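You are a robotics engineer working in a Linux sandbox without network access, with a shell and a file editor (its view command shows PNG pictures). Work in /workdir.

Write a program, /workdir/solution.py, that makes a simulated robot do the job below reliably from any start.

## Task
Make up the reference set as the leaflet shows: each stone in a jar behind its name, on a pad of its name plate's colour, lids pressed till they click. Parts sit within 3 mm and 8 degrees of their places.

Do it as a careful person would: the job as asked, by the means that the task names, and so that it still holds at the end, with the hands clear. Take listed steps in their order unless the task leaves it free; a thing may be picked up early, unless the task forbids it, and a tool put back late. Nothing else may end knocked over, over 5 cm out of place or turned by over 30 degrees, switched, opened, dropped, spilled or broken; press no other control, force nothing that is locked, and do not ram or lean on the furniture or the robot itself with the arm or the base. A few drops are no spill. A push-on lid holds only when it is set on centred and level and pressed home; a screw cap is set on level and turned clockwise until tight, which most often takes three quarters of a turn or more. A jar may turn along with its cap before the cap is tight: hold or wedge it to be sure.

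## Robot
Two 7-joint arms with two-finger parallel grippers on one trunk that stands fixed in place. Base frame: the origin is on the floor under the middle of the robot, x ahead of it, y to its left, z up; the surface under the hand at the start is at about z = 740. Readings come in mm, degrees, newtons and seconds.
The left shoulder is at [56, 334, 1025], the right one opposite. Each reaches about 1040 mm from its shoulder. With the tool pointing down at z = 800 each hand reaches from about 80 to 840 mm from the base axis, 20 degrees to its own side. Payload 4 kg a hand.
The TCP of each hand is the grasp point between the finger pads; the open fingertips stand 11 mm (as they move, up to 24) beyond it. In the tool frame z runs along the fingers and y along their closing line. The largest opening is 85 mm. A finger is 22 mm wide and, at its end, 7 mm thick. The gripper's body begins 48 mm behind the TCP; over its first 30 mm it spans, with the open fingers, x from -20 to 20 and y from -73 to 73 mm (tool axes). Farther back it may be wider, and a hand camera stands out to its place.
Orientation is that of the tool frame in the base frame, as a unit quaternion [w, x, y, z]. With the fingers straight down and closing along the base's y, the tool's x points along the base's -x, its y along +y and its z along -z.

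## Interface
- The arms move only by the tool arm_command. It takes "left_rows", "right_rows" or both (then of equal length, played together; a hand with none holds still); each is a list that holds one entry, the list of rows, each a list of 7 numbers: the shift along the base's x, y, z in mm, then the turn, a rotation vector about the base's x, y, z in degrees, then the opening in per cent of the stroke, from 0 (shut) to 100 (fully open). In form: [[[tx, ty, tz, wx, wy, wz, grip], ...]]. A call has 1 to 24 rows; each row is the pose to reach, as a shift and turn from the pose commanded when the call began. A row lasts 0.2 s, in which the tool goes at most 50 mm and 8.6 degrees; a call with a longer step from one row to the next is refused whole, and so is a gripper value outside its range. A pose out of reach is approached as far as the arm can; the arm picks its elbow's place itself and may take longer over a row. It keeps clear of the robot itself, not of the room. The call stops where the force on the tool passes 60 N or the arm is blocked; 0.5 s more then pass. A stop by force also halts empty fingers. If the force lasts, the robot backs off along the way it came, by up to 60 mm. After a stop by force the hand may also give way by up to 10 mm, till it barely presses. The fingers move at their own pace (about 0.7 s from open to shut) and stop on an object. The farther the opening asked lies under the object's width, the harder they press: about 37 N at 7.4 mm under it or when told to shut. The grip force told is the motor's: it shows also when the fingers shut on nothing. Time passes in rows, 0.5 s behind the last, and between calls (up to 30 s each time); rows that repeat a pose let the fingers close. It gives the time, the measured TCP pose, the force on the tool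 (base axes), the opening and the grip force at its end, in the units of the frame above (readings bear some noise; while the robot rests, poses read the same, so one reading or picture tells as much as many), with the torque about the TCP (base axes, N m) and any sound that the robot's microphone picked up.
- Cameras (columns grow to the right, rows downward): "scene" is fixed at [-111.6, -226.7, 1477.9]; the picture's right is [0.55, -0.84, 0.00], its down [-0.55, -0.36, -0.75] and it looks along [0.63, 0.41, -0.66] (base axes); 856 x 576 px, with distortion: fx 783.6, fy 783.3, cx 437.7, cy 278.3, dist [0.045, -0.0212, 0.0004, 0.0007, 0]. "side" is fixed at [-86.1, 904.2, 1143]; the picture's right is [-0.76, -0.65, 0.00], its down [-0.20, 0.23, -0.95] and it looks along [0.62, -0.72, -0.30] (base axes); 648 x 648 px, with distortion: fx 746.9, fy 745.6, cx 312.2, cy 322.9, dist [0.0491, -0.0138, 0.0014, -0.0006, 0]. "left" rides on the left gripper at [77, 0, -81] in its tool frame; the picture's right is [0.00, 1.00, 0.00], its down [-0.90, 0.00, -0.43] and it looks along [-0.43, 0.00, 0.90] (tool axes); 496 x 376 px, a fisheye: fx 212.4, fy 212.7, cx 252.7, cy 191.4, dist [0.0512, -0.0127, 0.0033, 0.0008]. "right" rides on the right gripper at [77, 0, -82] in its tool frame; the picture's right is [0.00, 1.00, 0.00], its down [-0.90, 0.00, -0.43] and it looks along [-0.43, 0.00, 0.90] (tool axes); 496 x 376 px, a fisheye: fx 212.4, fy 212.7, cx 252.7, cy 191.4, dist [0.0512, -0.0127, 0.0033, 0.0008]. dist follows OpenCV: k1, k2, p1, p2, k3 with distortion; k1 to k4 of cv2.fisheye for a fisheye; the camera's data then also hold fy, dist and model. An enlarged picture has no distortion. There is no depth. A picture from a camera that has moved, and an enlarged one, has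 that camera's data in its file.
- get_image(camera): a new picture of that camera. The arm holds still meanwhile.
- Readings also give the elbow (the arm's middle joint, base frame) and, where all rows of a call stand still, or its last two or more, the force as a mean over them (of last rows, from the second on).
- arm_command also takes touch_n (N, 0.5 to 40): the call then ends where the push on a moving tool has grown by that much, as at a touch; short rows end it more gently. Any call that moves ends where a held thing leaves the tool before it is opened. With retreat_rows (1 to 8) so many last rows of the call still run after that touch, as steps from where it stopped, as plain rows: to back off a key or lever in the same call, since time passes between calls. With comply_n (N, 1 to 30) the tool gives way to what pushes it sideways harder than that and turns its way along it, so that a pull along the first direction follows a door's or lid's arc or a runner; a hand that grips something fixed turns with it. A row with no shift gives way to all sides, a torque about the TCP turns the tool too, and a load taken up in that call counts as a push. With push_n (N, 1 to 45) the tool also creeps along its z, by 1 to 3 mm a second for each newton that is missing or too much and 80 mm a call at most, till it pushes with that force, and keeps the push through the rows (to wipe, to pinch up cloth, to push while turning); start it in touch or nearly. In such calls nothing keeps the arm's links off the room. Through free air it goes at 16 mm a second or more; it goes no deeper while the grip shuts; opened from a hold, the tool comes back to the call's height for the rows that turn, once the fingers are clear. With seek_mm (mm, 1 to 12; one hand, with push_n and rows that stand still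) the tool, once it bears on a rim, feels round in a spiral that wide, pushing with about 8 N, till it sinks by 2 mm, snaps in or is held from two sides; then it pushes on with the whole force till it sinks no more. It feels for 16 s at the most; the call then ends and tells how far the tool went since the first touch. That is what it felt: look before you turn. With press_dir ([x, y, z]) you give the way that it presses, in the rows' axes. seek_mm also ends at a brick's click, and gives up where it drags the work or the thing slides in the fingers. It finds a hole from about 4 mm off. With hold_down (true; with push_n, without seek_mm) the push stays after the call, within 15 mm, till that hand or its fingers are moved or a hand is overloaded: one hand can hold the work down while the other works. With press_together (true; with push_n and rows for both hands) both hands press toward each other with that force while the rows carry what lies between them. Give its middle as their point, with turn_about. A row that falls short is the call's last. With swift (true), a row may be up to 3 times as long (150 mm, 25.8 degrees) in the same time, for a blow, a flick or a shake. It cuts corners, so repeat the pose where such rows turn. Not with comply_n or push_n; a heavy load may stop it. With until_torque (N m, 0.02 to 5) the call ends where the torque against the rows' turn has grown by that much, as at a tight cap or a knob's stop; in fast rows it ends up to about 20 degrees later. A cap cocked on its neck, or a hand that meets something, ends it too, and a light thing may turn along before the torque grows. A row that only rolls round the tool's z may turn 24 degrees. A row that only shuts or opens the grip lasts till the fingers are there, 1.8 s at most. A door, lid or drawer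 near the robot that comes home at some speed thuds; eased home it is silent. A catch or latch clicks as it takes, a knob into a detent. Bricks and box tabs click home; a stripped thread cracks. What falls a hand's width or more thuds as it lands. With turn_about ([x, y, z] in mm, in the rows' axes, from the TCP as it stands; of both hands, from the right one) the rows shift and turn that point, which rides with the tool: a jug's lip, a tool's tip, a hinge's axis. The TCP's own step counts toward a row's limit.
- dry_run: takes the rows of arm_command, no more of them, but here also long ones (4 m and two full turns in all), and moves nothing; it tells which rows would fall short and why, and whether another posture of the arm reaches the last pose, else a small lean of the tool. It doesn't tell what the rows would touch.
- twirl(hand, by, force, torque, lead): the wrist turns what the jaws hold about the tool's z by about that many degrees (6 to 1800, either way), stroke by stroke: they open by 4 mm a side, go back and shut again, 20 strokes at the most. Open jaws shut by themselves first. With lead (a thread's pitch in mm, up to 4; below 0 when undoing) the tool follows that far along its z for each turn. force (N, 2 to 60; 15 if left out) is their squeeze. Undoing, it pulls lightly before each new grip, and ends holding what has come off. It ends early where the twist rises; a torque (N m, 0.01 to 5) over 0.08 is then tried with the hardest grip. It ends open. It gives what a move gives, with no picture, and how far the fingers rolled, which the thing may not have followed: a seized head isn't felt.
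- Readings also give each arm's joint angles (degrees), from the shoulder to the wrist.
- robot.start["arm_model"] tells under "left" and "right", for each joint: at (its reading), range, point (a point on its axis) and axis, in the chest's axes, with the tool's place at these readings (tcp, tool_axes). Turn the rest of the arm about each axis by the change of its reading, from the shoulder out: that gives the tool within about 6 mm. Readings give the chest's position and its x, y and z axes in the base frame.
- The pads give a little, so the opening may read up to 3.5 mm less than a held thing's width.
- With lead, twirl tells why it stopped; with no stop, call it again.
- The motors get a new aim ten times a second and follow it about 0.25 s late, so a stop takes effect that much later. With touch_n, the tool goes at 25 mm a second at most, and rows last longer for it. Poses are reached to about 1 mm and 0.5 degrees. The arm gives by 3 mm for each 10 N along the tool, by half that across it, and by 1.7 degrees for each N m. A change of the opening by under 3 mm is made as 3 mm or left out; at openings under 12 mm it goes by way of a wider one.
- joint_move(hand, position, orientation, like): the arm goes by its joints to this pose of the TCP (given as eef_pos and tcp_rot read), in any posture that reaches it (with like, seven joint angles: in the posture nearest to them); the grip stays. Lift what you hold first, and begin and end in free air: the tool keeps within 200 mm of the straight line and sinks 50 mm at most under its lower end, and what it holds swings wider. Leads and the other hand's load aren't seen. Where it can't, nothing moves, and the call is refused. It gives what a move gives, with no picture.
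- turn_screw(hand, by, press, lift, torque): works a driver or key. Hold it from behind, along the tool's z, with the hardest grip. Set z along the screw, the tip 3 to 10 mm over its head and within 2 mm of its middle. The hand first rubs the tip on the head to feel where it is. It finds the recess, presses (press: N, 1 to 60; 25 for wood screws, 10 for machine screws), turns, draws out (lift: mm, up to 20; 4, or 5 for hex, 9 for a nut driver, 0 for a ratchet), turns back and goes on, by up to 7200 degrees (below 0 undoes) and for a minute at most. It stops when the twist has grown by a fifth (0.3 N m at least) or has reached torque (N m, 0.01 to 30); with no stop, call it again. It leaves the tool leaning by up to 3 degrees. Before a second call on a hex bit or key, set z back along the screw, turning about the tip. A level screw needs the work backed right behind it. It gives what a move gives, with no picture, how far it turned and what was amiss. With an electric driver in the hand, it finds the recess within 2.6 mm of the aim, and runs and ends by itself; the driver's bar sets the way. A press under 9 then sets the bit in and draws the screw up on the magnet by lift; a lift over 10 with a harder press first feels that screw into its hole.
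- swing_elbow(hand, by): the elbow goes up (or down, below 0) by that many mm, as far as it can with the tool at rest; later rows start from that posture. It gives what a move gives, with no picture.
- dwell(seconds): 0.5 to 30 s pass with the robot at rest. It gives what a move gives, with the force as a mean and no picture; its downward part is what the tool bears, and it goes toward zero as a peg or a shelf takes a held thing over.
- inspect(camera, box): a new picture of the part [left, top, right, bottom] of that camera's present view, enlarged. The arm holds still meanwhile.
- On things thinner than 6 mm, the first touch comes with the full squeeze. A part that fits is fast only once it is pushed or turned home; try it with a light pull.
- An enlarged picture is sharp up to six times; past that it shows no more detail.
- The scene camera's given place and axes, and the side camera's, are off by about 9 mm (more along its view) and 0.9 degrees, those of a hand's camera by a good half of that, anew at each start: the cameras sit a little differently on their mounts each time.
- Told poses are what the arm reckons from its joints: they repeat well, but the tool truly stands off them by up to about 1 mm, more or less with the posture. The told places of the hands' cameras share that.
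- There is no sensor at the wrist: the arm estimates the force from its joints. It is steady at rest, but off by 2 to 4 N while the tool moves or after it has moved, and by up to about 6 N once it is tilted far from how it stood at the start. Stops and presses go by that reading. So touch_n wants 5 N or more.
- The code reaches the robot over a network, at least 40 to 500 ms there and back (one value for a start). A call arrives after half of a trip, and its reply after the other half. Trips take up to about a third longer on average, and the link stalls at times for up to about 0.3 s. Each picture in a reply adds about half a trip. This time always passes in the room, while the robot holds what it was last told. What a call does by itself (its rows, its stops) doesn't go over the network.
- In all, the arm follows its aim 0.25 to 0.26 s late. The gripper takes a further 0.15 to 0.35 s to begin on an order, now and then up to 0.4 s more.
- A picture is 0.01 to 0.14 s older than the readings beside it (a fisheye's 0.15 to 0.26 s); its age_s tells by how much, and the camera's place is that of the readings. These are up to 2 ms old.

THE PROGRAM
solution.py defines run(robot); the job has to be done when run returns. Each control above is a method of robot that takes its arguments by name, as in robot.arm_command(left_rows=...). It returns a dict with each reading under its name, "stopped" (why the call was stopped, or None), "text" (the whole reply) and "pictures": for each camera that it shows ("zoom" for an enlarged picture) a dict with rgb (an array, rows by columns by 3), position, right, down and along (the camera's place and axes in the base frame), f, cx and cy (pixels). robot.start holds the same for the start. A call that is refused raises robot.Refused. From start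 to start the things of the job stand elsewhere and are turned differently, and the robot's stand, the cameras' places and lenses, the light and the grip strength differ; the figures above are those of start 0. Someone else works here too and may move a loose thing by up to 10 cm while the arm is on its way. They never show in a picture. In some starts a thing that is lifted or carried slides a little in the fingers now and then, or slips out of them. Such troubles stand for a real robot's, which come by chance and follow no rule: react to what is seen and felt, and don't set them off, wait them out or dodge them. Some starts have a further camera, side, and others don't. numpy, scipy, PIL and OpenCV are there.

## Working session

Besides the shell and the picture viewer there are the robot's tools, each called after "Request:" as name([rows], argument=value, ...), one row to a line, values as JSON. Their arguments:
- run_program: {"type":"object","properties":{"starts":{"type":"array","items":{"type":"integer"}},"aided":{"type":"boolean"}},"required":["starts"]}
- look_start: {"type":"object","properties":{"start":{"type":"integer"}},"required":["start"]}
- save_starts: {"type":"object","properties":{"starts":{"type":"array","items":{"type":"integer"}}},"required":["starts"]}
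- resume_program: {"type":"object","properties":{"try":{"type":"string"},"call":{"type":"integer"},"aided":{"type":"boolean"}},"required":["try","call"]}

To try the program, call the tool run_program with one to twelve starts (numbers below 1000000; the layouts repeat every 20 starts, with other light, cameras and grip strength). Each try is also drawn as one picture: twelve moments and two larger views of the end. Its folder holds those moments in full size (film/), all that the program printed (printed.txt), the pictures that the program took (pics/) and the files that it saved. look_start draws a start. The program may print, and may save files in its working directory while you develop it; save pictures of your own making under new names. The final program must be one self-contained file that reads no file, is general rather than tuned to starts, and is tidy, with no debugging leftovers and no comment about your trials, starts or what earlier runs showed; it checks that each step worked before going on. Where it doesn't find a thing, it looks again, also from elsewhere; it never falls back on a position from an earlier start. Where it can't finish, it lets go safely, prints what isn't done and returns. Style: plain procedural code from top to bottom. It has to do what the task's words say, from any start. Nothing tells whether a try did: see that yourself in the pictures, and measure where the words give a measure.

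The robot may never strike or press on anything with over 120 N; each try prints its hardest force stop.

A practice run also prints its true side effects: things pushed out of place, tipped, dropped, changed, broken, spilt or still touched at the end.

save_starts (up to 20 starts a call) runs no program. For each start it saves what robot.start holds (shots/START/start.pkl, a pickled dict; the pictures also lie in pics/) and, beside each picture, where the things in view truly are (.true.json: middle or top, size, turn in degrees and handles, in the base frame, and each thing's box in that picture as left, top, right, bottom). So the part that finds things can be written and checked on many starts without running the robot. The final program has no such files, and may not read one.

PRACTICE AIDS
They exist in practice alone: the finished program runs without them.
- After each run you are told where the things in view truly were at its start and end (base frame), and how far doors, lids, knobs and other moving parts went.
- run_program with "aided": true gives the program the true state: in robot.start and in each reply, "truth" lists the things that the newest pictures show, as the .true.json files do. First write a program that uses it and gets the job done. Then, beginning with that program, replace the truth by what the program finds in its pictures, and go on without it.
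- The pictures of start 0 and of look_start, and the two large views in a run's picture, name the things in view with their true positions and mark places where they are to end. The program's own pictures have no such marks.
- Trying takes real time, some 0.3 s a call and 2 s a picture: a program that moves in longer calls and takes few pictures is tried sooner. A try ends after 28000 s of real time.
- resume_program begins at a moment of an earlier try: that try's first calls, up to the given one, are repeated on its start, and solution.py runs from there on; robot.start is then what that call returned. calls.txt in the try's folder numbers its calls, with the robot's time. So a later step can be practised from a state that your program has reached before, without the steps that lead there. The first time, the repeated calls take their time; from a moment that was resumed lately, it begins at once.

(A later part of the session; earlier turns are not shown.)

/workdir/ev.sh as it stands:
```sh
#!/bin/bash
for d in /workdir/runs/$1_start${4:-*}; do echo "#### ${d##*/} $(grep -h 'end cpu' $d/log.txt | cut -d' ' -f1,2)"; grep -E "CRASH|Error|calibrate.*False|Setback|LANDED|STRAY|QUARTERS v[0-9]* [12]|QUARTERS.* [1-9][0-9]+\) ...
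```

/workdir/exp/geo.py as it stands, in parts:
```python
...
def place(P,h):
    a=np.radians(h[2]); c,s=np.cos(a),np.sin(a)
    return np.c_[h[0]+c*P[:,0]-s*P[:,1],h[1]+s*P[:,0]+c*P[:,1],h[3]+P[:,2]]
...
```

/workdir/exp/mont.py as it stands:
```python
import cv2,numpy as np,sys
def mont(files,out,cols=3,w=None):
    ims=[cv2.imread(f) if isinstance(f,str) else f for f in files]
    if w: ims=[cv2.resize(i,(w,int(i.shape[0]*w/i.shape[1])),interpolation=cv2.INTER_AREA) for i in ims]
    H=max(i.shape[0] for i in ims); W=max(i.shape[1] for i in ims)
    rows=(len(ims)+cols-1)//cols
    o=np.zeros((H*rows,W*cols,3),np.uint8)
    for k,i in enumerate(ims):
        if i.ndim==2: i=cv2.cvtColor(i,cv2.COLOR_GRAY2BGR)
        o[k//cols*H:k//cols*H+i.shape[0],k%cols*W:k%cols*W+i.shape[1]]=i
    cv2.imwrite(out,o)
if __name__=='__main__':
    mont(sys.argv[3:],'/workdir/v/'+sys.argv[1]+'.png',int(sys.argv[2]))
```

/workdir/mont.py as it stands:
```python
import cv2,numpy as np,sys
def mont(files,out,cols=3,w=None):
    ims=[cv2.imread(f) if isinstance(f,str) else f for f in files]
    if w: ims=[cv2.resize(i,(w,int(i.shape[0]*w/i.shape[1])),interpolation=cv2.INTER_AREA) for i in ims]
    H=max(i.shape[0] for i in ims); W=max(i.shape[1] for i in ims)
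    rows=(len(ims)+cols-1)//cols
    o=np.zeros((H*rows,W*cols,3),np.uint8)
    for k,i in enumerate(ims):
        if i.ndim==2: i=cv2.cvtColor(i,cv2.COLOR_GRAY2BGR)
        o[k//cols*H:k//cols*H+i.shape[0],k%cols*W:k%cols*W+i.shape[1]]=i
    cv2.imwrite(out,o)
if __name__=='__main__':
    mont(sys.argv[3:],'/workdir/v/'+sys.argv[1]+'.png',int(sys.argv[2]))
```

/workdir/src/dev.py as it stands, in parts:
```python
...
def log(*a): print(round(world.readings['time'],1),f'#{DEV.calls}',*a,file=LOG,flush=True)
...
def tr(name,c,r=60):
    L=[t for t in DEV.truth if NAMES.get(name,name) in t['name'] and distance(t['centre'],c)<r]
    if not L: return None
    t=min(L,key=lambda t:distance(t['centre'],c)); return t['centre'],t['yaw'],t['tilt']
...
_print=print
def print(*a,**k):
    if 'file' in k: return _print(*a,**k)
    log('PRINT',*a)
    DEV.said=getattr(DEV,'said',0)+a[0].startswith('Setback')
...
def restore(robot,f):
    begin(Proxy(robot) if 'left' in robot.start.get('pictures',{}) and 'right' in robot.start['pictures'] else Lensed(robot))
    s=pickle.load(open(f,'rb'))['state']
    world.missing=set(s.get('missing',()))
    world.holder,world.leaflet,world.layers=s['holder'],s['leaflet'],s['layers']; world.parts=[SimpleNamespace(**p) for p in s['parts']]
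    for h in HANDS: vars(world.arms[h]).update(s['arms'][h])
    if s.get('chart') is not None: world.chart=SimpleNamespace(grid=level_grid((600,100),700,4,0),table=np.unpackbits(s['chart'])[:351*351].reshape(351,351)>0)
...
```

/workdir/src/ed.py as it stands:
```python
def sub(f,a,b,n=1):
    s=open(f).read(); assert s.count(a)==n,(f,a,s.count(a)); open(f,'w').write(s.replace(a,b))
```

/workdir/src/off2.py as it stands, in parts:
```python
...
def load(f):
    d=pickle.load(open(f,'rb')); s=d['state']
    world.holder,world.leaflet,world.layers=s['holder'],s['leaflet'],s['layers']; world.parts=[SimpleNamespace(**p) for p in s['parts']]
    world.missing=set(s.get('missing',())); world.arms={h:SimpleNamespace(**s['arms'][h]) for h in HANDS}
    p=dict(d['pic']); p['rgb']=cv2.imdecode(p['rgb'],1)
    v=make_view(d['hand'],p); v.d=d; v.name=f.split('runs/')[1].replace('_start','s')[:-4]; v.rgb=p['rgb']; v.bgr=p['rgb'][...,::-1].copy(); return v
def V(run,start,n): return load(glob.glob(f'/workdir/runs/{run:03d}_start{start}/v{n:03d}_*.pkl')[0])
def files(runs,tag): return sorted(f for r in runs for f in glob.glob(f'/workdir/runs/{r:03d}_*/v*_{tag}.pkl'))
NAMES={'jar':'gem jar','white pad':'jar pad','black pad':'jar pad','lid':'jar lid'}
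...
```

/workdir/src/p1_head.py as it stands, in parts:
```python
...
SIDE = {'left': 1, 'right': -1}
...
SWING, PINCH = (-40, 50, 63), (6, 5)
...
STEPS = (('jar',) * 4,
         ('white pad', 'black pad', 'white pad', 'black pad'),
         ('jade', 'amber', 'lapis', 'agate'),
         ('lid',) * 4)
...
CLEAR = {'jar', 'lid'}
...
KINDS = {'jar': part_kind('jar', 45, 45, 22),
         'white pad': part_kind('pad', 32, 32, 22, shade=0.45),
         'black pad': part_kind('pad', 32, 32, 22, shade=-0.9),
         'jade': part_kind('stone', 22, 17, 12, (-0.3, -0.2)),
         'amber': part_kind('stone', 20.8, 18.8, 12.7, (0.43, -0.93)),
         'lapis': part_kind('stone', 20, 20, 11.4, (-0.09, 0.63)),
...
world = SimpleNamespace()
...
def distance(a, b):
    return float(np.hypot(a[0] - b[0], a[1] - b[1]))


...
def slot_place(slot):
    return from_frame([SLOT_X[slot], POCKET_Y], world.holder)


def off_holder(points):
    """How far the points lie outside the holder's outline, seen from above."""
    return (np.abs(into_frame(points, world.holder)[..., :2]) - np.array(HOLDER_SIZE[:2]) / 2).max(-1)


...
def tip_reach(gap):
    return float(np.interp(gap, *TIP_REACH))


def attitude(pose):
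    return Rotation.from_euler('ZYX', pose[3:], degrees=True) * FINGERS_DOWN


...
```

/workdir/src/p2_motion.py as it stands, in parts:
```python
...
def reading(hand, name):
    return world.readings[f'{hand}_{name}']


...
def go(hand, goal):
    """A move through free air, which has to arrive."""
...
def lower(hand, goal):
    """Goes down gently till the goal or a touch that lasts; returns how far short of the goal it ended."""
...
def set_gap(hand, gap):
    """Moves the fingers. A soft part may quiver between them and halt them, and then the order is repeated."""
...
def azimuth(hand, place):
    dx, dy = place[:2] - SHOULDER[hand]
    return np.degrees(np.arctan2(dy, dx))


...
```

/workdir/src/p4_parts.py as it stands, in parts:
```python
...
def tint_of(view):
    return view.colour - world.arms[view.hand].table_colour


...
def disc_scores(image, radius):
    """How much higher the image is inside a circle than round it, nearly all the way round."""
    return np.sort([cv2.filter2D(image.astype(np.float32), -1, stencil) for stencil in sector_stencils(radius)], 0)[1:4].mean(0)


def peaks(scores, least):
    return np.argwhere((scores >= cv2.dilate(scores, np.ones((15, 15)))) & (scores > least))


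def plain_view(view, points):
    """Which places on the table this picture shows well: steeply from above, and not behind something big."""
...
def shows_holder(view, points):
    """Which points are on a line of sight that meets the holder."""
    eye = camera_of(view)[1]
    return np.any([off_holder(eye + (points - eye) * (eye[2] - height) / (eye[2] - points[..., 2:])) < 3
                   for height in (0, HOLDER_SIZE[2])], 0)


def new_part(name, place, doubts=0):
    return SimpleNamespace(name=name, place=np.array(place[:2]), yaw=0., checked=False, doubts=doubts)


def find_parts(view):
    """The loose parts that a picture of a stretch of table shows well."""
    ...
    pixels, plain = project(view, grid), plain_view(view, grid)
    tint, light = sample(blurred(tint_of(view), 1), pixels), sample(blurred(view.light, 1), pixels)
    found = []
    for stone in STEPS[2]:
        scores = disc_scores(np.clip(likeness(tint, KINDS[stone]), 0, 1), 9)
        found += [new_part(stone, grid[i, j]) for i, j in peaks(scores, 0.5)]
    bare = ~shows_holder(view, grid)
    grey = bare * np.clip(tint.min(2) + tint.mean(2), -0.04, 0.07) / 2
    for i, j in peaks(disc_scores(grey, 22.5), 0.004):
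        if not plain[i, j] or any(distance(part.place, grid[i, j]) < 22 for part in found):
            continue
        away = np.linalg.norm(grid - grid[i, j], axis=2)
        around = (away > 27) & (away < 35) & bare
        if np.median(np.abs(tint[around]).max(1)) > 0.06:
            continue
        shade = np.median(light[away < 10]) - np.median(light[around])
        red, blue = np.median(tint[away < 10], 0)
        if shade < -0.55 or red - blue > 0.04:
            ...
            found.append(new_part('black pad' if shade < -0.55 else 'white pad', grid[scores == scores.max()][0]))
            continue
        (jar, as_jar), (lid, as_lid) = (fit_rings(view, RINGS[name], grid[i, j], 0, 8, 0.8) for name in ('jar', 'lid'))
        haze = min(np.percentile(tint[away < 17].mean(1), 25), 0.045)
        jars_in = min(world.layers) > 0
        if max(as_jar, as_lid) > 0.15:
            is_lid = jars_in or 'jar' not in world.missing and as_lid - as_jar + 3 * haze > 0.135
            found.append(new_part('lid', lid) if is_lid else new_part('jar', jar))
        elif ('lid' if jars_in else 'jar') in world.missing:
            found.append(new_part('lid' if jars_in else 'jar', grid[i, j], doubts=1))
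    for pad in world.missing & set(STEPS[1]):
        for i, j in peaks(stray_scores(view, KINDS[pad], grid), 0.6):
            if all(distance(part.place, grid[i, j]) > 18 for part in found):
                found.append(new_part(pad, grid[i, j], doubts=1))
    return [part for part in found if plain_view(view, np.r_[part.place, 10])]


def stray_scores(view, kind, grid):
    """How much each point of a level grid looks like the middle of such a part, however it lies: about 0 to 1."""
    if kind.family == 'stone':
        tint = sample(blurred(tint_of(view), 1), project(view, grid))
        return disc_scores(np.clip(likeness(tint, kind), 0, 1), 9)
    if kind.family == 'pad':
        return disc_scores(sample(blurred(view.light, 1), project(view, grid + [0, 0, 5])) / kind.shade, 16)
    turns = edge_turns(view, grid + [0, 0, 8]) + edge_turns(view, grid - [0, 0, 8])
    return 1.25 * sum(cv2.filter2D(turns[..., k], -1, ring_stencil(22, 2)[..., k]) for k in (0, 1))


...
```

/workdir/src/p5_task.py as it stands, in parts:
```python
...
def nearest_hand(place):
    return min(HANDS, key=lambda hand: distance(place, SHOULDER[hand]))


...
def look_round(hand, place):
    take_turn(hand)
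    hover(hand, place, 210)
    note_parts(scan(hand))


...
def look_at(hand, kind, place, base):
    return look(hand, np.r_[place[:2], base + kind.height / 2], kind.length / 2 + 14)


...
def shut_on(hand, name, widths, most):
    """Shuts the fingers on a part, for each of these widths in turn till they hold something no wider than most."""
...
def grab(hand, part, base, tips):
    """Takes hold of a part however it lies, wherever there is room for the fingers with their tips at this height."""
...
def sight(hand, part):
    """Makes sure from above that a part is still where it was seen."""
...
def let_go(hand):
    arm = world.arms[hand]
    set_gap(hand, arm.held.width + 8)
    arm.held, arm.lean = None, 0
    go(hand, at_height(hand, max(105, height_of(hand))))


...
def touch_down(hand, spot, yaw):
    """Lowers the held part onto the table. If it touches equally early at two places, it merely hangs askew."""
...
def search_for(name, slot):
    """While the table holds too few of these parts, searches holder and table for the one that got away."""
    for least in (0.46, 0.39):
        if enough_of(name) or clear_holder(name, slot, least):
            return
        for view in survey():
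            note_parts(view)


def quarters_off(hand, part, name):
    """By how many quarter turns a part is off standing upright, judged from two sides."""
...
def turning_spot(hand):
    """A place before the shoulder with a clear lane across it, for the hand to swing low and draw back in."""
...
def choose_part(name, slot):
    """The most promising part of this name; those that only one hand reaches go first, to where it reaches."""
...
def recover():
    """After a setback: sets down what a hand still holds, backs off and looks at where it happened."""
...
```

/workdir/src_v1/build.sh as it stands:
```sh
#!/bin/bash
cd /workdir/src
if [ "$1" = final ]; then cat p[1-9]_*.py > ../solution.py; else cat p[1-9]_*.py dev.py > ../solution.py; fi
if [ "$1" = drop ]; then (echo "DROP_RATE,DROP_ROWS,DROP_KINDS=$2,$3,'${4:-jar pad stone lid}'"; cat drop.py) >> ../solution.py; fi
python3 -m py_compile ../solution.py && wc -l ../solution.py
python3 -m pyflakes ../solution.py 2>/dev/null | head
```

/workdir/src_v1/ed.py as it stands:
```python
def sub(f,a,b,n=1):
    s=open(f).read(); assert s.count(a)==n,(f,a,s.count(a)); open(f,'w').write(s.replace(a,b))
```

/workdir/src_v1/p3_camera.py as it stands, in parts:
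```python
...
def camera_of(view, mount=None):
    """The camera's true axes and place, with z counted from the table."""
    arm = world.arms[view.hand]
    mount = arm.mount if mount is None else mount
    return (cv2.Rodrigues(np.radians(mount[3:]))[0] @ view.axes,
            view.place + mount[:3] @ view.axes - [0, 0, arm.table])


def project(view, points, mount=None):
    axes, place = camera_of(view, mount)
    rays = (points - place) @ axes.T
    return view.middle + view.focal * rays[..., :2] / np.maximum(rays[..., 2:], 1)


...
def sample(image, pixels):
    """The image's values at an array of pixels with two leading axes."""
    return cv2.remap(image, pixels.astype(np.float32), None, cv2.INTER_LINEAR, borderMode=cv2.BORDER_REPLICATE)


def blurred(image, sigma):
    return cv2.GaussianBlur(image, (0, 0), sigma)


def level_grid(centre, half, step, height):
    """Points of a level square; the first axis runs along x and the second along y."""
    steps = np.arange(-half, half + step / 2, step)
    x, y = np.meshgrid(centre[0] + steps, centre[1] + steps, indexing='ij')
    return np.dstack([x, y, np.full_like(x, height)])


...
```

```bash
cd /workdir/src; cat > t28.py <<'E'
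from off2 import *
from multiprocessing import Pool
def one(f):
    v=load(f)
    if world.holder is None or world.arms[v.hand].table_colour is None or not world.arms[v.hand].calibrated or not v.d['truth']: return []
    world.missing={'jar','lid'}; out=[]
    grid = level_grid(camera_of(v)[1], 270, 2, 10); px=project(v,grid)
    tint=sample(blurred(tint_of(v),1),px); bare=~shows_holder(v,grid)
    ds=disc_scores(bare*np.clip(tint.min(2) + tint.mean(2), -0.04, 0.07) / 2,22.5)
    fine=sample(np.abs(v.light-blurred(v.light,3)),px)
    for p in find_parts(v):
        if p.name not in CLEAR: continue
        t=min(v.d['truth'],key=lambda t:distance(p.place,t['centre'])); real=distance(p.place,t['centre'])<18 and ('gem' in t['name'] or 'lid' in t['name'])
        away=np.linalg.norm(grid[...,:2]-p.place,axis=2)
        out.append((v.name,real,p.doubts,float(off_holder(p.place)),ds[away<4].max(),np.percentile(fine[(away<22)&bare],80)/np.median(fine[plain_view(v,grid)]),p.place.round()))
    return out
F=[f for r,s in ((32,68),(32,71),(32,73),(32,72),(30,62),(30,63),(30,66)) for tag in('survey','look_round','sight') for f in glob.glob(f'/workdir/runs/{r:03d}_start{s}/v*_{tag}.pkl')]+files([20,22],'sight')
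with Pool(8) as p: R=sum(p.map(one,F),[])
q=[0,5,25,50,75,95,100]
for real in (True,False):
  for d in (0,1):
    for near in (True,False):
        L=np.array([r[4:6] for r in R if r[1]==real and r[2]==d and (r[3]<35)==near])
        if len(L): print('real',real,'doubt',d,'near',near,len(L),np.percentile(L[:,0]*1000,q).round(1),np.percentile(L[:,1],q).round(1))
print([r for r in R if not r[1] and r[2]==0 and r[3]<35][:8])
E
python3 t28.py
```

```text
real True doubt 0 near True 27 [ 7.2  7.5  9.6 15.7 16.7 20.  32.2] [ 4.6  4.9  5.3  8.6  9.1 11.8 13.6]
real True doubt 0 near False 1067 [ 4.7 16.2 23.4 29.9 36.  43.4 50.8] [ 3.6  8.4 12.7 17.2 27.2 35.  43.1]
real True doubt 1 near True 90 [ 5.8  6.5 10.5 13.2 14.8 17.3 20.6] [ 5.   7.6  8.6  9.8 10.6 23.7 48.4]
real True doubt 1 near False 1 [23.4 23.4 23.4 23.4 23.4 23.4 23.4] [16.7 16.7 16.7 16.7 16.7 16.7 16.7]
real False doubt 0 near False 284 [12.4 17.5 24.1 28.5 33.6 39.3 47.6] [ 6.1  8.6 13.1 17.9 23.  32.1 42.7]
real False doubt 1 near True 245 [4.  4.  4.2 4.4 4.8 5.9 8.7] [ 1.5  2.   2.7  3.7  4.5  5.6 21.8]
real False doubt 1 near False 417 [4.  4.  4.2 4.5 4.9 6.  8.9] [ 0.8  1.3  1.7  2.   2.3  3.9 29.7]
[]
```

```bash
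cd /workdir/src; python3 - <<'E'
from ed import sub
p4='p4_parts.py'
sub(p4,"    for i, j in peaks(disc_scores(grey, 22.5), 0.004):\n","    blobs = disc_scores(grey, 22.5)\n    for i, j in peaks(blobs, 0.004):\n")
sub(p4,'''        elif ('lid' if jars_in else 'jar') in world.missing:
            found.append(new_part('lid' if jars_in else 'jar', grid[i, j], doubts=1))
''','''        elif ('lid' if jars_in else 'jar') in world.missing and blobs[i, j] > 0.008:
            found.append(new_part('lid' if jars_in else 'jar', grid[i, j]))
''')
E
cat > t29.py <<'E'
from off2 import *
from multiprocessing import Pool
import re
D=[(24,s,(n-2,n-1,n),name) for s,n,name,out in pickle.load(open('/workdir/v/stray.pkl','rb')) if name not in('jar','lid')]
for lg in sorted(glob.glob('/workdir/runs/03[02]_*/log.txt')):
    s=int(lg.split('start')[1].split('/')[0]); L=re.findall(r'STRAY v(\d+) (\w+ pad|jade|amber|lapis|agate)',open(lg).read())
    D+=[(int(lg.split('runs/')[1][:3]),s,(int(n)-2,int(n)-1,int(n)),name) for n,name in L[:4]]
def one(d):
    r,s,ns,name=d
    views=[V(r,s,k) for k in ns]
    kind, grid = KINDS[name], level_grid(world.holder, 180, 2, 0)
    wanted = off_holder(grid)<5
    if kind.family=='pad':
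        for o in range(4):
            if STEPS[1][o]==name and world.layers[o]>1: wanted&=np.linalg.norm(grid[...,:2]-slot_place(o),axis=2)>19
    sc=wanted*np.max([np.mean([stray_scores(v,kind,grid+[0,0,h]) for v in views],0) for h in range(28,53,3)],0)
    T={tuple(t['centre']):t for v in views for t in v.d['truth'] if NAMES.get(name,name) in t['name']}
    far=np.ones(sc.shape,bool)
    for c in T: far&=np.linalg.norm(grid[...,:2]-c[:2],axis=2)>15
    return name,(sc*far).max(),(sc*~far).max()
with Pool(8) as p: R=p.map(one,D)
for n in KINDS:
    if n not in CLEAR: print(n,'false',np.sort([r[1] for r in R if r[0]==n])[::-1][:8],'true',np.sort([r[2] for r in R if r[0]==n and r[2]>.1])[:8])
E
python3 t29.py
```

```text
white pad false [0.37 0.29 0.23 0.14] true [0.48 0.72 0.8  0.82]
black pad false [0.54 0.47 0.27 0.2  0.19 0.16 0.16 0.11] true [0.79 0.89]
jade false [0.37 0.25 0.23 0.11 0.1  0.01 0.01 0.  ] true [0.25 0.89 0.9  0.9  0.96]
amber false [0.32 0.31 0.18 0.18 0.14 0.   0.   0.  ] true [0.32 0.73 0.81 0.9  0.97]
lapis false [0.35 0.29 0.23 0.2  0.16 0.1  0.09 0.09] true [0.23 0.39 0.71 0.78 0.8  0.81 0.84]
agate false [0.3  0.27 0.25 0.21 0.07 0.03 0.02 0.02] true [0.71 0.85 0.9  0.91]
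```

```bash
cd /workdir; sed -n '/#934  QUARTERS/,/#975/p' runs/032_start68/log.txt | grep -v "holder v\|truth" | cut -c1-170 | head -24;  sed -n '/#401  QUARTERS/,/#425/p' runs/032_start73/log.txt | grep -v "holder v\|truth" | cut -c1-170 | head -14; sed -n '/#1205/,/#1250/p' runs/032_start68/log.txt | grep -v "holder v" | cut -c1-200 | head -24
```

```text
1521.9 #934  QUARTERS v360 2 jar ([530.0, 453.0, 751.0], 47.0, 180)
1521.9 #934  GRAB left jar [530.26 454.33] 0 9
1527.5 #935    lower short -0.1 h30.9 gap 59.2/0.1 F[-1.7, 1.0, -1.4]
1530.6 #937  grabbed h31.2 gap 39.6/17.6 F[-0.7, 1.5, -0.3]
1530.6 #937  TURN left 2
1530.6 #937  spot left [524. 456.]
1538.0 #941    lower short 0.7 h31.4 gap 39.6/16.8 F[-2.9, 1.4, 0.8]
1543.6 #944    lower short -0.5 h25.4 gap 51.9/0.1 F[-0.2, -0.1, -2.2]
1554.2 #949    lower short 1.2 h26.5 gap 44.4/29.4 F[-2.1, 0.0, 4.1]
1561.1 #952    lower short -0.3 h39.1 gap 52.4/0.2 F[-0.9, 0.7, -0.4]
1565.6 #955 PRINT Setback: the fingers did not get a steady hold of the jar
1565.6 #955  recover ('left', array([525.5 , 449.4 , 779.2 , 104.62, -39.89,   0.23]), 'jar')
1573.5 #961  look_round v361 [525.5 449.4] aga[378,-105] amb[506,-95] bla[629,104] bla[623,242] jad[432,-73] jar[506,502] lap[552,-71] lid[450,-257] lid[628,-39] lid[625,
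1573.5 #961 == jar 3
1577.9 #965    seated v363 None score 0.20 None
1581.8 #968    seated v365 None score 0.19 None
1581.8 #968  pick left jar [506.08 501.69] 0
1596.3 #976  QUARTERS v368 0 jar ([506.0, 502.0, 751.0], -1.0, 0)
1596.3 #977    measure v369 [ 0.47 -0.67  0.  ] score 0.37 (array([ 0.47, -0.64,  0.  ]), -1.0, 0)
1601.0 #979    lower short -0.2 h30.8 gap 59.6/0.0 F[-1.4, 1.5, -0.4]
1604.5 #981  grip h31.1 gap 44.0/28.7 F[-1.4, 1.5, -0.3] [-0.22  0.  ]
1609.4 #985    measure v371 [-0.36 -0.05  0.  ] score 0.30 (array([-0.1,  0.5,  0.1]), -95.0, 0)
1609.4 #985  hold [-0.01  0.36] h81.0 gap 44.0/29.6 F[-1.1, 1.4, -2.4]
1613.5 #987    lower short 1.8 h46.9 gap 44.0/29.2 F[-0.4, 0.9, 4.2]
674.0 #401  QUARTERS v143 2 jar ([304.0, 210.0, 751.0], -44.0, 180)
674.0 #401  GRAB left jar [302.96 215.85] 0 9
680.0 #402    lower short 0.4 h31.4 gap 58.8/0.2 F[0.5, 1.3, 0.6]
683.4 #404  grabbed h31.6 gap 40.0/17.4 F[-0.2, 1.1, 3.2]
683.4 #404  TURN left 2
683.4 #404  spot left [524. 392.]
693.3 #408    lower short 0.3 h31.4 gap 40.0/17.1 F[-0.3, -1.1, 2.0]
699.1 #411    lower short 0.1 h26.0 gap 52.4/0.0 F[-1.1, -2.2, 0.6]
712.0 #417    lower short 3.3 h28.6 gap 45.1/35.9 F[-1.7, 1.4, 0.6]
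719.1 #420    lower short 0.1 h39.5 gap 52.1/0.1 F[-1.7, -1.1, 2.0]
724.2 #423 PRINT Setback: the fingers did not get a steady hold of the jar
724.2 #423  recover ('left', array([525.  , 385.8 , 779.6 ,  97.09, -39.93,   0.18]), 'jar')
732.5 #429  look_round v144 [525.  385.8] aga[475,-120] amb[427,-34] bla[645,129] bla[637,203] jad[620,-13] jar[513,440] lap[575,29] lid[499,-236] lid[567,-192] lid[682,-
732.5 #429 == jar 3
1908.4 #1205    measure v433 [  0.45  -0.18 185.94] score 0.03 (array([-0.1 ,  0.04,  0.  ]), 6.0, 0)
1912.3 #1207    lower short 0.1 h26.4 gap 28.4/0.0 F[1.2, 1.2, -0.2]
1915.2 #1209  grip h26.6 gap 16.1/18.3 F[1.2, 1.2, -0.2] [-0.07  0.  ]
1916.8 #1211    stopped stopped in row 7 (left hand): the held thing left the tool; the commanded pose is now the measured one
1918.7 #1211    GO FAILED left [513.87 215.25 828.92  56.35   0.     0.  ] [426.5    6.7  829.1  140.23   0.19   0.18] [33.4, 39.1, -12.2, 95.1, 10.3, 46.7, -10.2] ["left joints allow a turn about the
1918.7 #1211 PRINT Setback: the left hand was stopped: stopped in row 7 (left hand): the held thing left the tool; the commanded pose is now the measured one
1918.7 #1211  recover ('left', array([426.5 ,   6.7 , 829.1 , 140.23,   0.19,   0.18]), 'agate')
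1926.2 #1217     truth [('gem jar', [405.0, 49.0, 767.0], 0), ('gem jar', [441.0, 104.0, 767.0], 0), ('agate sto', [414.0, -21.0, 746.0], 0)]
1926.2 #1217  look_round v434 [426.5   6.7] aga[414,-19] jar[404,419]? lid[450,-257] lid[627,-39] lid[627,-117] lid[595,-207]
1926.2 #1217 == agate 3
1930.6 #1221     truth [('gem jar', [514.0, 215.0, 767.0], 0), ('gem jar', [478.0, 160.0, 767.0], 0), ('lapis sto', [477.0, 160.0, 783.0], 0), ('gem jar', [441.0, 104.0, 767.0], 0)]
1930.6 #1221    seated v436 None score inf None
1934.5 #1224     truth [('gem jar', [514.0, 215.0, 767.0], 0), ('gem jar', [478.0, 160.0, 767.0], 0), ('lapis sto', [477.0, 160.0, 783.0], 0), ('gem jar', [441.0, 104.0, 767.0], 0)]
1934.5 #1224    seated v438 None score inf None
1934.5 #1224  pick left agate [414.12 -19.4 ] 0
1952.8 #1233  QUARTERS v441 0 agate ([414.0, -21.0, 746.0], 5.0, 0)
1954.6 #1235    measure v442 [  0.1   -0.26 185.27] score 0.04 (array([ 0.79, -0.15,  0.  ]), 5.0, 0)
1957.3 #1237    measure v443 [  0.02   0.41 184.82] score 0.05 (array([0.69, 0.11, 0.  ]), 5.0, 0)
1957.3 #1237  GRAB left agate [413.33 -20.7 ] 0 2
1966.7 #1240    lower short 0.0 h26.3 gap 32.8/0.0 F[0.0, 0.1, -1.3]
1970.3 #1242  grabbed h26.4 gap 20.0/29.9 F[0.0, 0.2, -1.2]
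1970.3 #1242  put_down left [364. -72.]
1977.7 #1246    lower short 0.5 h26.4 gap 20.0/30.2 F[0.0, -0.1, 0.5]
1980.8 #1248  pick left agate [364. -72.] 0
```

```bash
cd /workdir/src; python3 - <<'E'
from ed import sub
sub('p4_parts.py',"return 1.25 * sum(","return 1.75 * sum(")
sub('p5_task.py',"for least in (0.46, 0.39):","for least in (0.65, 0.55):")
E
./build.sh drop 0.3 130; cp ../solution.py /workdir/v/drop33.py
```

```text
1662 ../solution.py
```

Request:
run_program(starts=[75,76,77,78,79,80,83], aided=true)

```text
start 75: the program ran to its end; ended at 1230 s after 706 calls; force stops 0; side effects: none; picture: runs/033_start75/film.png
truly, at the start (base frame, mm): jar holder middle [408.0, 165.0, 752.0], turned 91.0 degrees; gem jar middle [425.0, 377.0, 751.0], turned 155.0 degrees; jar pad middle [510.0, 305.0, 751.0], turned -53.0 degrees; jade stone middle [553.0, -113.0, 746.0], turned -133.0 degrees; gem jar middle [452.0, 460.0, 751.0], turned -125.0 degrees; jar pad middle [638.0, 229.0, 751.0], turned -94.0 degrees; amber stone middle [491.0, -34.0, 746.0], turned -118.0 degrees; gem jar middle [619.0, 370.0, 751.0], turned -118.0 degrees; jar pad middle [537.0, 176.0, 751.0], turned -75.0 degrees; lapis stone middle [660.0, 36.0, 745.0], turned -34.0 degrees; gem jar middle [544.0, 495.0, 751.0], turned -70.0 degrees; jar pad middle [640.0, 152.0, 751.0], turned -77.0 degrees; agate stone middle [498.0, -96.0, 746.0], turned 55.0 degrees; jar lid middle [416.0, -64.0, 752.0], turned -105.0 degrees; jar lid middle [639.0, -174.0, 752.0], turned -1.0 degrees; jar lid middle [615.0, -100.0, 752.0], turned -56.0 degrees
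truly, at the end (base frame, mm): jar holder middle [408.0, 165.0, 752.0], turned 91.0 degrees; gem jar middle [400.0, 67.0, 767.0], turned -22.0 degrees; jar pad middle [400.0, 67.0, 771.0], turned 39.0 degrees; jade stone middle [401.0, 66.0, 784.0], turned -90.0 degrees; gem jar middle [397.0, 264.0, 767.0], turned 76.0 degrees; jar pad middle [400.0, 133.0, 771.0], turned -60.0 degrees; amber stone middle [399.0, 133.0, 784.0], turned -90.0 degrees; gem jar middle [399.0, 133.0, 767.0], turned 72.0 degrees; jar pad middle [398.0, 199.0, 771.0], turned -155.0 degrees; lapis stone middle [398.0, 199.0, 783.0], turned 15.0 degrees; gem jar middle [398.0, 198.0, 767.0], turned -148.0 degrees; jar pad middle [396.0, 264.0, 771.0], turned -141.0 degrees; agate stone middle [396.0, 264.0, 784.0], turned 92.0 degrees; jar lid middle [398.0, 198.0, 784.0], turned -104.0 degrees; jar lid middle [400.0, 67.0, 784.0], turned -100.0 degrees; jar lid middle [397.0, 264.0, 784.0], turned -54.0 degrees
[4, 4, 4, 4] setbacks 4

start 76: the program ran to its end; ended at 1183 s after 791 calls; force stops 0; side effects: none; picture: runs/033_start76/film.png
truly, at the start (base frame, mm): jar holder middle [442.0, 102.0, 752.0], turned 4.0 degrees; gem jar middle [480.0, 222.0, 751.0], turned -76.0 degrees; jar pad middle [619.0, 172.0, 751.0], turned -70.0 degrees; jade stone middle [494.0, -57.0, 746.0], turned -88.0 degrees; gem jar middle [493.0, 392.0, 751.0], turned -44.0 degrees; jar pad middle [696.0, 151.0, 751.0], turned -116.0 degrees; amber stone middle [539.0, -113.0, 746.0], turned -83.0 degrees; gem jar middle [629.0, 284.0, 751.0], turned -110.0 degrees; jar pad middle [677.0, 21.0, 751.0], turned -109.0 degrees; lapis stone middle [636.0, -142.0, 745.0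], turned -15.0 degrees; gem jar middle [683.0, 391.0, 751.0], turned -116.0 degrees; jar pad middle [682.0, 93.0, 751.0], turned -109.0 degrees; agate stone middle [634.0, -182.0, 746.0], turned -25.0 degrees; jar lid middle [403.0, -201.0, 752.0], turned 40.0 degrees; jar lid middle [526.0, -236.0, 752.0], turned -64.0 degrees; jar lid middle [682.0, -244.0, 752.0], turned 132.0 degrees
truly, at the end (base frame, mm): jar holder middle [442.0, 102.0, 752.0], turned 4.0 degrees; gem jar middle [540.0, 120.0, 767.0], turned -162.0 degrees; jar pad middle [344.0, 104.0, 771.0], turned -13.0 degrees; jade stone middle [343.0, 104.0, 784.0], turned 4.0 degrees; gem jar middle [344.0, 104.0, 767.0], turned 51.0 degrees; jar pad middle [409.0, 109.0, 771.0], turned -12.0 degrees; amber stone middle [409.0, 110.0, 784.0], turned 4.0 degrees; gem jar middle [475.0, 114.0, 767.0], turned -79.0 degrees; jar pad middle [474.0, 114.0, 771.0], turned 89.0 degrees; lapis stone middle [475.0, 115.0, 783.0], turned 92.0 degrees; gem jar middle [409.0, 110.0, 767.0], turned 169.0 degrees; jar pad middle [540.0, 119.0, 771.0], turned -173.0 degrees; agate stone middle [539.0, 120.0, 784.0], turned -175.0 degrees; jar lid middle [540.0, 120.0, 784.0], turned 85.0 degrees; jar lid middle [344.0, 104.0, 784.0], turned 120.0 degrees; jar lid middle [409.0, 110.0, 784.0], turned 126.0 degrees
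[4, 4, 4, 4] setbacks 5

start 77: the program ran to its end; ended at 2341 s after 1391 calls; force stops 0; side effects: none; picture: runs/033_start77/film.png
truly, at the start (base frame, mm): jar holder middle [465.0, 115.0, 752.0], turned 179.0 degrees; gem jar middle [558.0, 253.0, 751.0], turned -84.0 degrees; jar pad middle [659.0, 235.0, 751.0], turned 152.0 degrees; jade stone middle [609.0, 28.0, 746.0], turned -119.0 degrees; gem jar middle [533.0, 371.0, 751.0], turned -63.0 degrees; jar pad middle [654.0, 291.0, 751.0], turned -99.0 degrees; amber stone middle [510.0, -7.0, 746.0], turned -95.0 degrees; gem jar middle [658.0, 358.0, 751.0], turned -135.0 degrees; jar pad middle [651.0, 86.0, 751.0], turned -102.0 degrees; lapis stone middle [577.0, -46.0, 745.0], turned 47.0 degrees; gem jar middle [660.0, 489.0, 751.0], turned -58.0 degrees; jar pad middle [639.0, 146.0, 751.0], turned -109.0 degrees; agate stone middle [489.0, 29.0, 746.0], turned -5.0 degrees; jar lid middle [421.0, -82.0, 752.0], turned -120.0 degrees; jar lid middle [562.0, -151.0, 752.0], turned -65.0 degrees; jar lid middle [652.0, -76.0, 752.0], turned -108.0 degrees
truly, at the end (base frame, mm): jar holder middle [465.0, 115.0, 752.0], turned 179.0 degrees; gem jar middle [366.0, 107.0, 767.0], turned 14.0 degrees; jar pad middle [563.0, 102.0, 771.0], turned -82.0 degrees; jade stone middle [564.0, 103.0, 784.0], turned -2.0 degrees; gem jar middle [563.0, 103.0, 767.0], turned 106.0 degrees; jar pad middle [498.0, 104.0, 771.0], turned -10.0 degrees; amber stone middle [499.0, 104.0, 784.0], turned -180.0 degrees; gem jar middle [497.0, 104.0, 767.0], turned 91.0 degrees; jar pad middle [431.0, 106.0, 771.0], turned -165.0 degrees; lapis stone middle [432.0, 105.0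, 783.0], turned -157.0 degrees; gem jar middle [432.0, 106.0, 767.0], turned -91.0 degrees; jar pad middle [367.0, 107.0, 771.0], turned -108.0 degrees; agate stone middle [508.0, 376.0, 748.0], turned -174.0 degrees; jar lid middle [421.0, -82.0, 752.0], turned -120.0 degrees; jar lid middle [562.0, -151.0, 752.0], turned -65.0 degrees; jar lid middle [652.0, -76.0, 752.0], turned -108.0 degrees
[3, 3, 3, 2] setbacks 23

start 78: the program ran to its end; ended at 968 s after 672 calls; force stops 0; side effects: none; picture: runs/033_start78/film.png
truly, at the start (base frame, mm): jar holder middle [450.0, 80.0, 752.0], turned 84.0 degrees; gem jar middle [591.0, 212.0, 751.0], turned -95.0 degrees; jar pad middle [585.0, 127.0, 751.0], turned -86.0 degrees; jade stone middle [475.0, -116.0, 746.0], turned -139.0 degrees; gem jar middle [537.0, 295.0, 751.0], turned -113.0 degrees; jar pad middle [665.0, 155.0, 751.0], turned 91.0 degrees; amber stone middle [516.0, -98.0, 746.0], turned -93.0 degrees; gem jar middle [660.0, 278.0, 751.0], turned -81.0 degrees; jar pad middle [583.0, -88.0, 751.0], turned -97.0 degrees; lapis stone middle [687.0, -98.0, 745.0], turned -45.0 degrees; gem jar middle [713.0, 381.0, 751.0], turned -127.0 degrees; jar pad middle [688.0, 67.0, 751.0], turned -146.0 degrees; agate stone middle [529.0, -205.0, 746.0], turned -63.0 degrees; jar lid middle [544.0, -287.0, 752.0], turned -91.0 degrees; jar lid middle [616.0, -271.0, 752.0], turned -76.0 degrees; jar lid middle [748.0, -180.0, 752.0], turned -75.0 degrees
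truly, at the end (base frame, mm): jar holder middle [450.0, 80.0, 752.0], turned 84.0 degrees; gem jar middle [430.0, -17.0, 767.0], turned 78.0 degrees; jar pad middle [443.0, 114.0, 771.0], turned 9.0 degrees; jade stone middle [429.0, -17.0, 784.0], turned -96.0 degrees; gem jar middle [437.0, 49.0, 767.0], turned -99.0 degrees; jar pad middle [451.0, 179.0, 771.0], turned 140.0 degrees; amber stone middle [437.0, 48.0, 784.0], turned -96.0 degrees; gem jar middle [444.0, 113.0, 767.0], turned -177.0 degrees; jar pad middle [430.0, -17.0, 771.0], turned 0.0 degrees; lapis stone middle [442.0, 113.0, 783.0], turned 161.0 degrees; gem jar middle [450.0, 179.0, 767.0], turned -60.0 degrees; jar pad middle [437.0, 48.0, 771.0], turned 39.0 degrees; agate stone middle [451.0, 179.0, 784.0], turned 83.0 degrees; jar lid middle [430.0, -17.0, 784.0], turned -103.0 degrees; jar lid middle [437.0, 49.0, 784.0], turned -72.0 degrees; jar lid middle [444.0, 113.0, 784.0], turned -123.0 degrees
[4, 4, 4, 4] setbacks 4

start 79: the program ran to its end; ended at 1249 s after 898 calls; force stops 0; side effects: none; picture: runs/033_start79/film.png
truly, at the start (base frame, mm): jar holder middle [510.0, 141.0, 752.0], turned -88.0 degrees; gem jar middle [481.0, 334.0, 751.0], turned -100.0 degrees; jar pad middle [626.0, 171.0, 751.0], turned -107.0 degrees; jade stone middle [418.0, -58.0, 746.0], turned -113.0 degrees; gem jar middle [378.0, 382.0, 751.0], turned -53.0 degrees; jar pad middle [628.0, 257.0, 751.0], turned -106.0 degrees; amber stone middle [585.0, -89.0, 746.0], turned -95.0 degrees; gem jar middle [621.0, 329.0, 751.0], turned -84.0 degrees; jar pad middle [640.0, 54.0, 751.0], turned -9.0 degrees; lapis stone middle [549.0, -39.0, 745.0],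 turned -7.0 degrees; gem jar middle [557.0, 401.0, 751.0], turned -96.0 degrees; jar pad middle [628.0, 109.0, 751.0], turned -80.0 degrees; agate stone middle [496.0, -127.0, 746.0], turned -58.0 degrees; jar lid middle [381.0, -148.0, 752.0], turned -60.0 degrees; jar lid middle [471.0, -198.0, 752.0], turned -143.0 degrees; jar lid middle [649.0, -178.0, 752.0], turned -107.0 degrees
truly, at the end (base frame, mm): jar holder middle [510.0, 141.0, 752.0], turned -88.0 degrees; gem jar middle [523.0, 41.0, 767.0], turned -130.0 degrees; jar pad middle [517.0, 239.0, 771.0], turned 91.0 degrees; jade stone middle [518.0, 240.0, 784.0], turned -89.0 degrees; gem jar middle [519.0, 174.0, 767.0], turned -41.0 degrees; jar pad middle [520.0, 174.0, 771.0], turned 164.0 degrees; amber stone middle [520.0, 173.0, 784.0], turned -88.0 degrees; gem jar middle [518.0, 240.0, 767.0], turned -62.0 degrees; jar pad middle [520.0, 107.0, 771.0], turned 131.0 degrees; lapis stone middle [521.0, 107.0, 783.0], turned -107.0 degrees; gem jar middle [520.0, 107.0, 767.0], turned -21.0 degrees; jar pad middle [523.0, 42.0, 771.0], turned 176.0 degrees; agate stone middle [524.0, 41.0, 784.0], turned -88.0 degrees; jar lid middle [520.0, 107.0, 784.0], turned -59.0 degrees; jar lid middle [523.0, 41.0, 784.0], turned -141.0 degrees; jar lid middle [519.0, 174.0, 784.0], turned -125.0 degrees
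[4, 4, 4, 4] setbacks 10

start 80: the program ran to its end; ended at 1983 s after 1248 calls; force stops 0; side effects: none; picture: runs/033_start80/film.png
truly, at the start (base frame, mm): jar holder middle [422.0, 216.0, 752.0], turned -122.0 degrees; gem jar middle [441.0, 443.0, 751.0], turned -95.0 degrees; jar pad middle [577.0, 220.0, 751.0], turned 5.0 degrees; jade stone middle [525.0, -59.0, 746.0], turned -58.0 degrees; gem jar middle [469.0, 545.0, 751.0], turned -93.0 degrees; jar pad middle [615.0, 357.0, 751.0], turned -90.0 degrees; amber stone middle [584.0, 145.0, 746.0], turned 90.0 degrees; gem jar middle [514.0, 413.0, 751.0], turned -88.0 degrees; jar pad middle [640.0, 138.0, 751.0], turned -22.0 degrees; lapis stone middle [430.0, 38.0, 745.0], turned -47.0 degrees; gem jar middle [577.0, 540.0, 751.0], turned -103.0 degrees; jar pad middle [573.0, 298.0, 751.0], turned -121.0 degrees; agate stone middle [470.0, -31.0, 746.0], turned 6.0 degrees; jar lid middle [400.0, -41.0, 752.0], turned -128.0 degrees; jar lid middle [680.0, -113.0, 752.0], turned -65.0 degrees; jar lid middle [588.0, -79.0, 752.0], turned -84.0 degrees
truly, at the end (base frame, mm): jar holder middle [422.0, 216.0, 752.0], turned -122.0 degrees; gem jar middle [448.0, 239.0, 767.0], turned -116.0 degrees; jar pad middle [483.0, 295.0, 771.0], turned 154.0 degrees; jade stone middle [589.0, 456.0, 748.0], turned -167.0 degrees; gem jar middle [413.0, 183.0, 767.0], turned 95.0 degrees; jar pad middle [379.0, 126.0, 771.0], turned 113.0 degrees; amber stone middle [448.0, 240.0, 784.0], turned 59.0 degrees; gem jar middle [483.0, 295.0, 767.0], turned -109.0 degrees; jar pad middle [413.0, 183.0, 771.0], turned -167.0 degrees; lapis stone middle [414.0, 183.0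, 783.0], turned 89.0 degrees; gem jar middle [379.0, 127.0, 767.0], turned 23.0 degrees; jar pad middle [448.0, 239.0, 771.0], turned -135.0 degrees; agate stone middle [379.0, 127.0, 784.0], turned -122.0 degrees; jar lid middle [400.0, -41.0, 752.0], turned -128.0 degrees; jar lid middle [680.0, -113.0, 752.0], turned -65.0 degrees; jar lid middle [588.0, -79.0, 752.0], turned -84.0 degrees
[2, 3, 3, 3] setbacks 20

start 83: the program ran to its end; ended at 1763 s after 1079 calls; force stops 1, the hardest at 60 N; side effects: none; picture: runs/033_start83/film.png
truly, at the start (base frame, mm): jar holder middle [630.0, 209.0, 752.0], turned -90.0 degrees; gem jar middle [497.0, 328.0, 751.0], turned -64.0 degrees; jar pad middle [712.0, 291.0, 751.0], turned 101.0 degrees; jade stone middle [691.0, 24.0, 746.0], turned -119.0 degrees; gem jar middle [523.0, 496.0, 751.0], turned -111.0 degrees; jar pad middle [709.0, 405.0, 751.0], turned -77.0 degrees; amber stone middle [524.0, 179.0, 746.0], turned -75.0 degrees; gem jar middle [642.0, 434.0, 751.0], turned 152.0 degrees; jar pad middle [725.0, 149.0, 751.0], turned -91.0 degrees; lapis stone middle [648.0, -3.0, 745.0], turned -38.0 degrees; gem jar middle [727.0, 536.0, 751.0], turned -86.0 degrees; jar pad middle [720.0, 215.0, 751.0], turned -56.0 degrees; agate stone middle [528.0, 6.0, 746.0], turned -6.0 degrees; jar lid middle [472.0, 10.0, 752.0], turned -88.0 degrees; jar lid middle [606.0, -75.0, 752.0], turned 96.0 degrees; jar lid middle [715.0, -58.0, 752.0], turned -65.0 degrees
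truly, at the end (base frame, mm): jar holder middle [630.0, 209.0, 752.0], turned -90.0 degrees; gem jar middle [641.0, 308.0, 767.0], turned -146.0 degrees; jar pad middle [641.0, 308.0, 771.0], turned 118.0 degrees; jade stone middle [640.0, 307.0, 784.0], turned -90.0 degrees; gem jar middle [640.0, 176.0, 767.0], turned -12.0 degrees; jar pad middle [639.0, 110.0, 771.0], turned -101.0 degrees; amber stone middle [640.0, 242.0, 784.0], turned -91.0 degrees; gem jar middle [640.0, 242.0, 767.0], turned 73.0 degrees; jar pad middle [640.0, 176.0, 771.0], turned 179.0 degrees; lapis stone middle [642.0, 177.0, 783.0], turned -107.0 degrees; gem jar middle [639.0, 110.0, 767.0], turned 26.0 degrees; jar pad middle [640.0, 241.0, 771.0], turned -58.0 degrees; agate stone middle [511.0, 319.0, 746.0], turned -15.0 degrees; jar lid middle [472.0, 10.0, 752.0], turned -88.0 degrees; jar lid middle [606.0, -75.0, 752.0], turned 96.0 degrees; jar lid middle [715.0, -58.0, 752.0], turned -65.0 degrees
[3, 3, 3, 2] setbacks 18
```

```bash
cd /workdir; for s in 77 80 83; do ./ev.sh 033 120 300 $s | awk '/LANDED (jade|agate|amber|lapis)/{f=1} f' | head -28; echo; done
```

```text
#550 LANDED jade v166 [([-137, 57], 6, 158)]
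#565 QUARTERS v173 2 jade ([601, 55, 746], 153, 158)
#565 GRAB left jade [600 56] 0 2
#595 QUARTERS v177 2 jade ([494, 439, 746], 93, 158)
#595 GRAB left jade [492 441] 0 2
#625 QUARTERS v181 2 jade ([530, 411, 746], -153, 158)
#625 GRAB left jade [529 412 ] 0 2
#655 QUARTERS v185 2 jade ([482, 513, 746], 118, 158)
#655 GRAB left jade [481 511] 0 2
#682 : jade could not be brought to hand
#707 : left hand was stopped: stopped in row 5 (left hand): held thing left tool; commanded pose is now measured one
#788 LANDED lapis v219 [([-1, 43], 30, 0)]
#803 STRAY v226 lapis (([465, 72, 31. ]), ([-0 , 41, 31. ]), ([465, 72, 770], -169, 0))
#803 GRAB left lapis [465 72] 25 27
#859 LANDED agate v238 []
#873 QUARTERS v245 2 agate ([474, 12, 746], 128, 156)
#873 GRAB left agate [473 11] 0 2
#903 QUARTERS v249 2 agate ([497, 520, 747], -15, 115)
#903 GRAB left agate [496 522] 0 2
#921 : fingers did not get a steady hold of agate
#942 QUARTERS v257 2 agate ([508, 376, 748], 5, 90)
#942 GRAB left agate [506 376] 0 2
#959 : fingers did not get a steady hold of agate
#980 QUARTERS v265 2 agate ([508, 376, 748], 6, 90)
#980 GRAB left agate [506 376] 0 2
#997 : fingers did not get a steady hold of agate
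#1018 QUARTERS v273 2 agate ([508, 376, 748], 7, 90)
#1018 GRAB left agate [506 377] 0 2

#415 LANDED jade v119 [([-31, 74], 6, 158)]
#430 QUARTERS v126 2 jade ([501, 204, 746], -23, 158)
#430 GRAB left jade [499 205] 0 2
#460 QUARTERS v130 2 jade ([567, 529, 746], -62, 158)
#460 GRAB left jade [565 531] 0 2
#490 QUARTERS v134 2 jade ([552, 529, 746], 122, 158)
#490 GRAB left jade [551 531] 0 2
#498 : fingers did not get a steady hold of jade
#517 QUARTERS v142 2 jade ([606, 605, 746], 143, 158)
#517 GRAB left jade [603 603 ] 0 2
#547 QUARTERS v146 2 jade ([601, 517, 746], -18, 158)
#547 GRAB left jade [600 519] 0 2
#577 QUARTERS v150 2 jade ([568, 502, 746], -117, 158)
#577 GRAB left jade [568 499] 0 2
#611 QUARTERS v154 2 jade ([607, 530, 748], -55, 90)
#611 GRAB left jade [610 533] 0 2
#628 : fingers did not get a steady hold of jade
#649 QUARTERS v162 2 jade ([588, 455, 748], 14, 90)
#649 GRAB left jade [585 456] 0 2
#666 : fingers did not get a steady hold of jade
#687 QUARTERS v170 2 jade ([588, 456, 748], 14, 90)
#687 GRAB left jade [585 457] 0 2
#704 : fingers did not get a steady hold of jade
#728 QUARTERS v178 2 jade ([588, 456, 748], 15, 90)
#728 GRAB left jade [589 459] 0 2
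#746 : fingers did not get a steady hold of jade
#767 QUARTERS v186 2 jade ([588, 457, 748], -166, 90)
#767 GRAB left jade [586 454] 0 2

#489 LANDED lapis v141 [([172, 12], 5, 180)]
#504 QUARTERS v148 2 lapis ([642, 37, 745], 92, 180)
#504 GRAB left lapis [641 38] 0 2
#574 LANDED agate v161 [([174, -61], 7, 115)]
#589 QUARTERS v168 2 agate ([569, 35, 747], 28, 115)
#589 GRAB left agate [567 38] 0 2
#606 : fingers did not get a steady hold of agate
#627 QUARTERS v176 2 agate ([508, 328, 748], -1, 90)
#627 GRAB left agate [506 329] 0 2
#644 : fingers did not get a steady hold of agate
#665 QUARTERS v184 2 agate ([508, 328, 748], -1, 90)
#665 GRAB left agate [506 329] 0 2
#682 : fingers did not get a steady hold of agate
#703 QUARTERS v192 2 agate ([508, 328, 748], -1, 90)
#703 GRAB left agate [506 330] 0 2
#720 : fingers did not get a steady hold of agate
#744 QUARTERS v200 2 agate ([508, 328, 748], -1, 90)
#744 GRAB left agate [508 330] 0 2
#761 : fingers did not get a steady hold of agate
#782 QUARTERS v208 2 agate ([512, 328, 748], 179, 90)
#782 GRAB left agate [510 326] 0 2
#799 : fingers did not get a steady hold of agate
#820 QUARTERS v216 2 agate ([508, 328, 748], 179, 90)
#820 GRAB left agate [505 325] 0 2
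#837 : fingers did not get a steady hold of agate
#858 QUARTERS v224 2 agate ([508, 328, 748], 179, 90)
#858 GRAB left agate [506 325] 0 2
#875 : fingers did not get a steady hold of agate
```

```bash
cd /workdir; grep -n "ready\|== jar 0" runs/033_start77/log.txt | cut -c1-100; ls runs/033_start77/*.pkl | sed -n 24,30p; cd src; cat > flip.py <<'E'

def pinch_pose(hand, spot, height, pitch):
    arm = world.arms[hand]
    pose = np.array([*spot[:2], arm.table + height, azimuth(hand, spot) + 90 * SIDE[hand], pitch, 0])
    pose[:3] -= attitude(pose).apply([PINCH[0], 0, tip_reach(arm.held.width) - PINCH[1]])
    return pose
def turn_over(hand, quarters):
    arm, spot = world.arms[hand], turning_spot(hand)
    held, kind = arm.held, KINDS[arm.held.name]
    yaw = pinch_pose(hand, spot, 0, 0)[3]
    touch_down(hand, spot, yaw + 90 * SIDE[hand] * ENDS)
    held.width = kind.length
    set_gap(hand, kind.length + kind.margin)
    height = 9
    go(hand, pinch_pose(hand, spot, height + 10, SWING[0]))
    lower(hand, pinch_pose(hand, spot, height, SWING[0]))
    shut_on(hand, held.name, [kind.width], kind.length + 3)
    g=reading(hand,'finger_gap')
    for pitch in (SWING[0], SWING[2]):
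        go(hand, pinch_pose(hand, spot, 38, pitch))
    lower(hand, pinch_pose(hand, spot, LOW, SWING[2]))
    look_at(hand,kind,spot,0); log('MID',g,tr(held.name,spot,100))
    let_go(hand)
    look_round(hand, spot)
def run(robot):
    restore(robot,PKL)
    for name in STEPS[2]:
        world.missing.add(name); seq=[]
        for k in range(N):
            try:
                recover()
                part=min((p for p in world.parts if p.name==name),key=lambda p:p.doubts,default=None) or choose_part(name,0)
                hand=nearest_hand(part.place)
                sight(hand,part)
                q=quarters_off(hand,part,name); t=tr(name,part.place,30)
                seq.append(f"{t and t[2]}{'' if not t or (q>0)==(t[2]>5) else '!'}")
                grab(hand,part,0,2); turn_over(hand,2)
            except Setback as e: seq.append(str(e)[:22])
        _print(name,*seq,sep=' > ')
E

```

```text
10:125.9 #79 ready [768.64 163.36 -10.5 ] 16 aga[487,31] amb[507,-7] bla[639,145] bla[655,289] jad[6
11:125.9 #79 == jar 0
24:163.8 #99 == jar 0
44:221.0 #133 == jar 0
runs/033_start77/v024_calibrate.pkl
runs/033_start77/v025_calibrate.pkl
runs/033_start77/v026_sight.pkl
runs/033_start77/v027_examine.pkl
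runs/033_start77/v028_look_round.pkl
runs/033_start77/v029_holder_in_place.pkl
runs/033_start77/v030_see_seated.pkl
```

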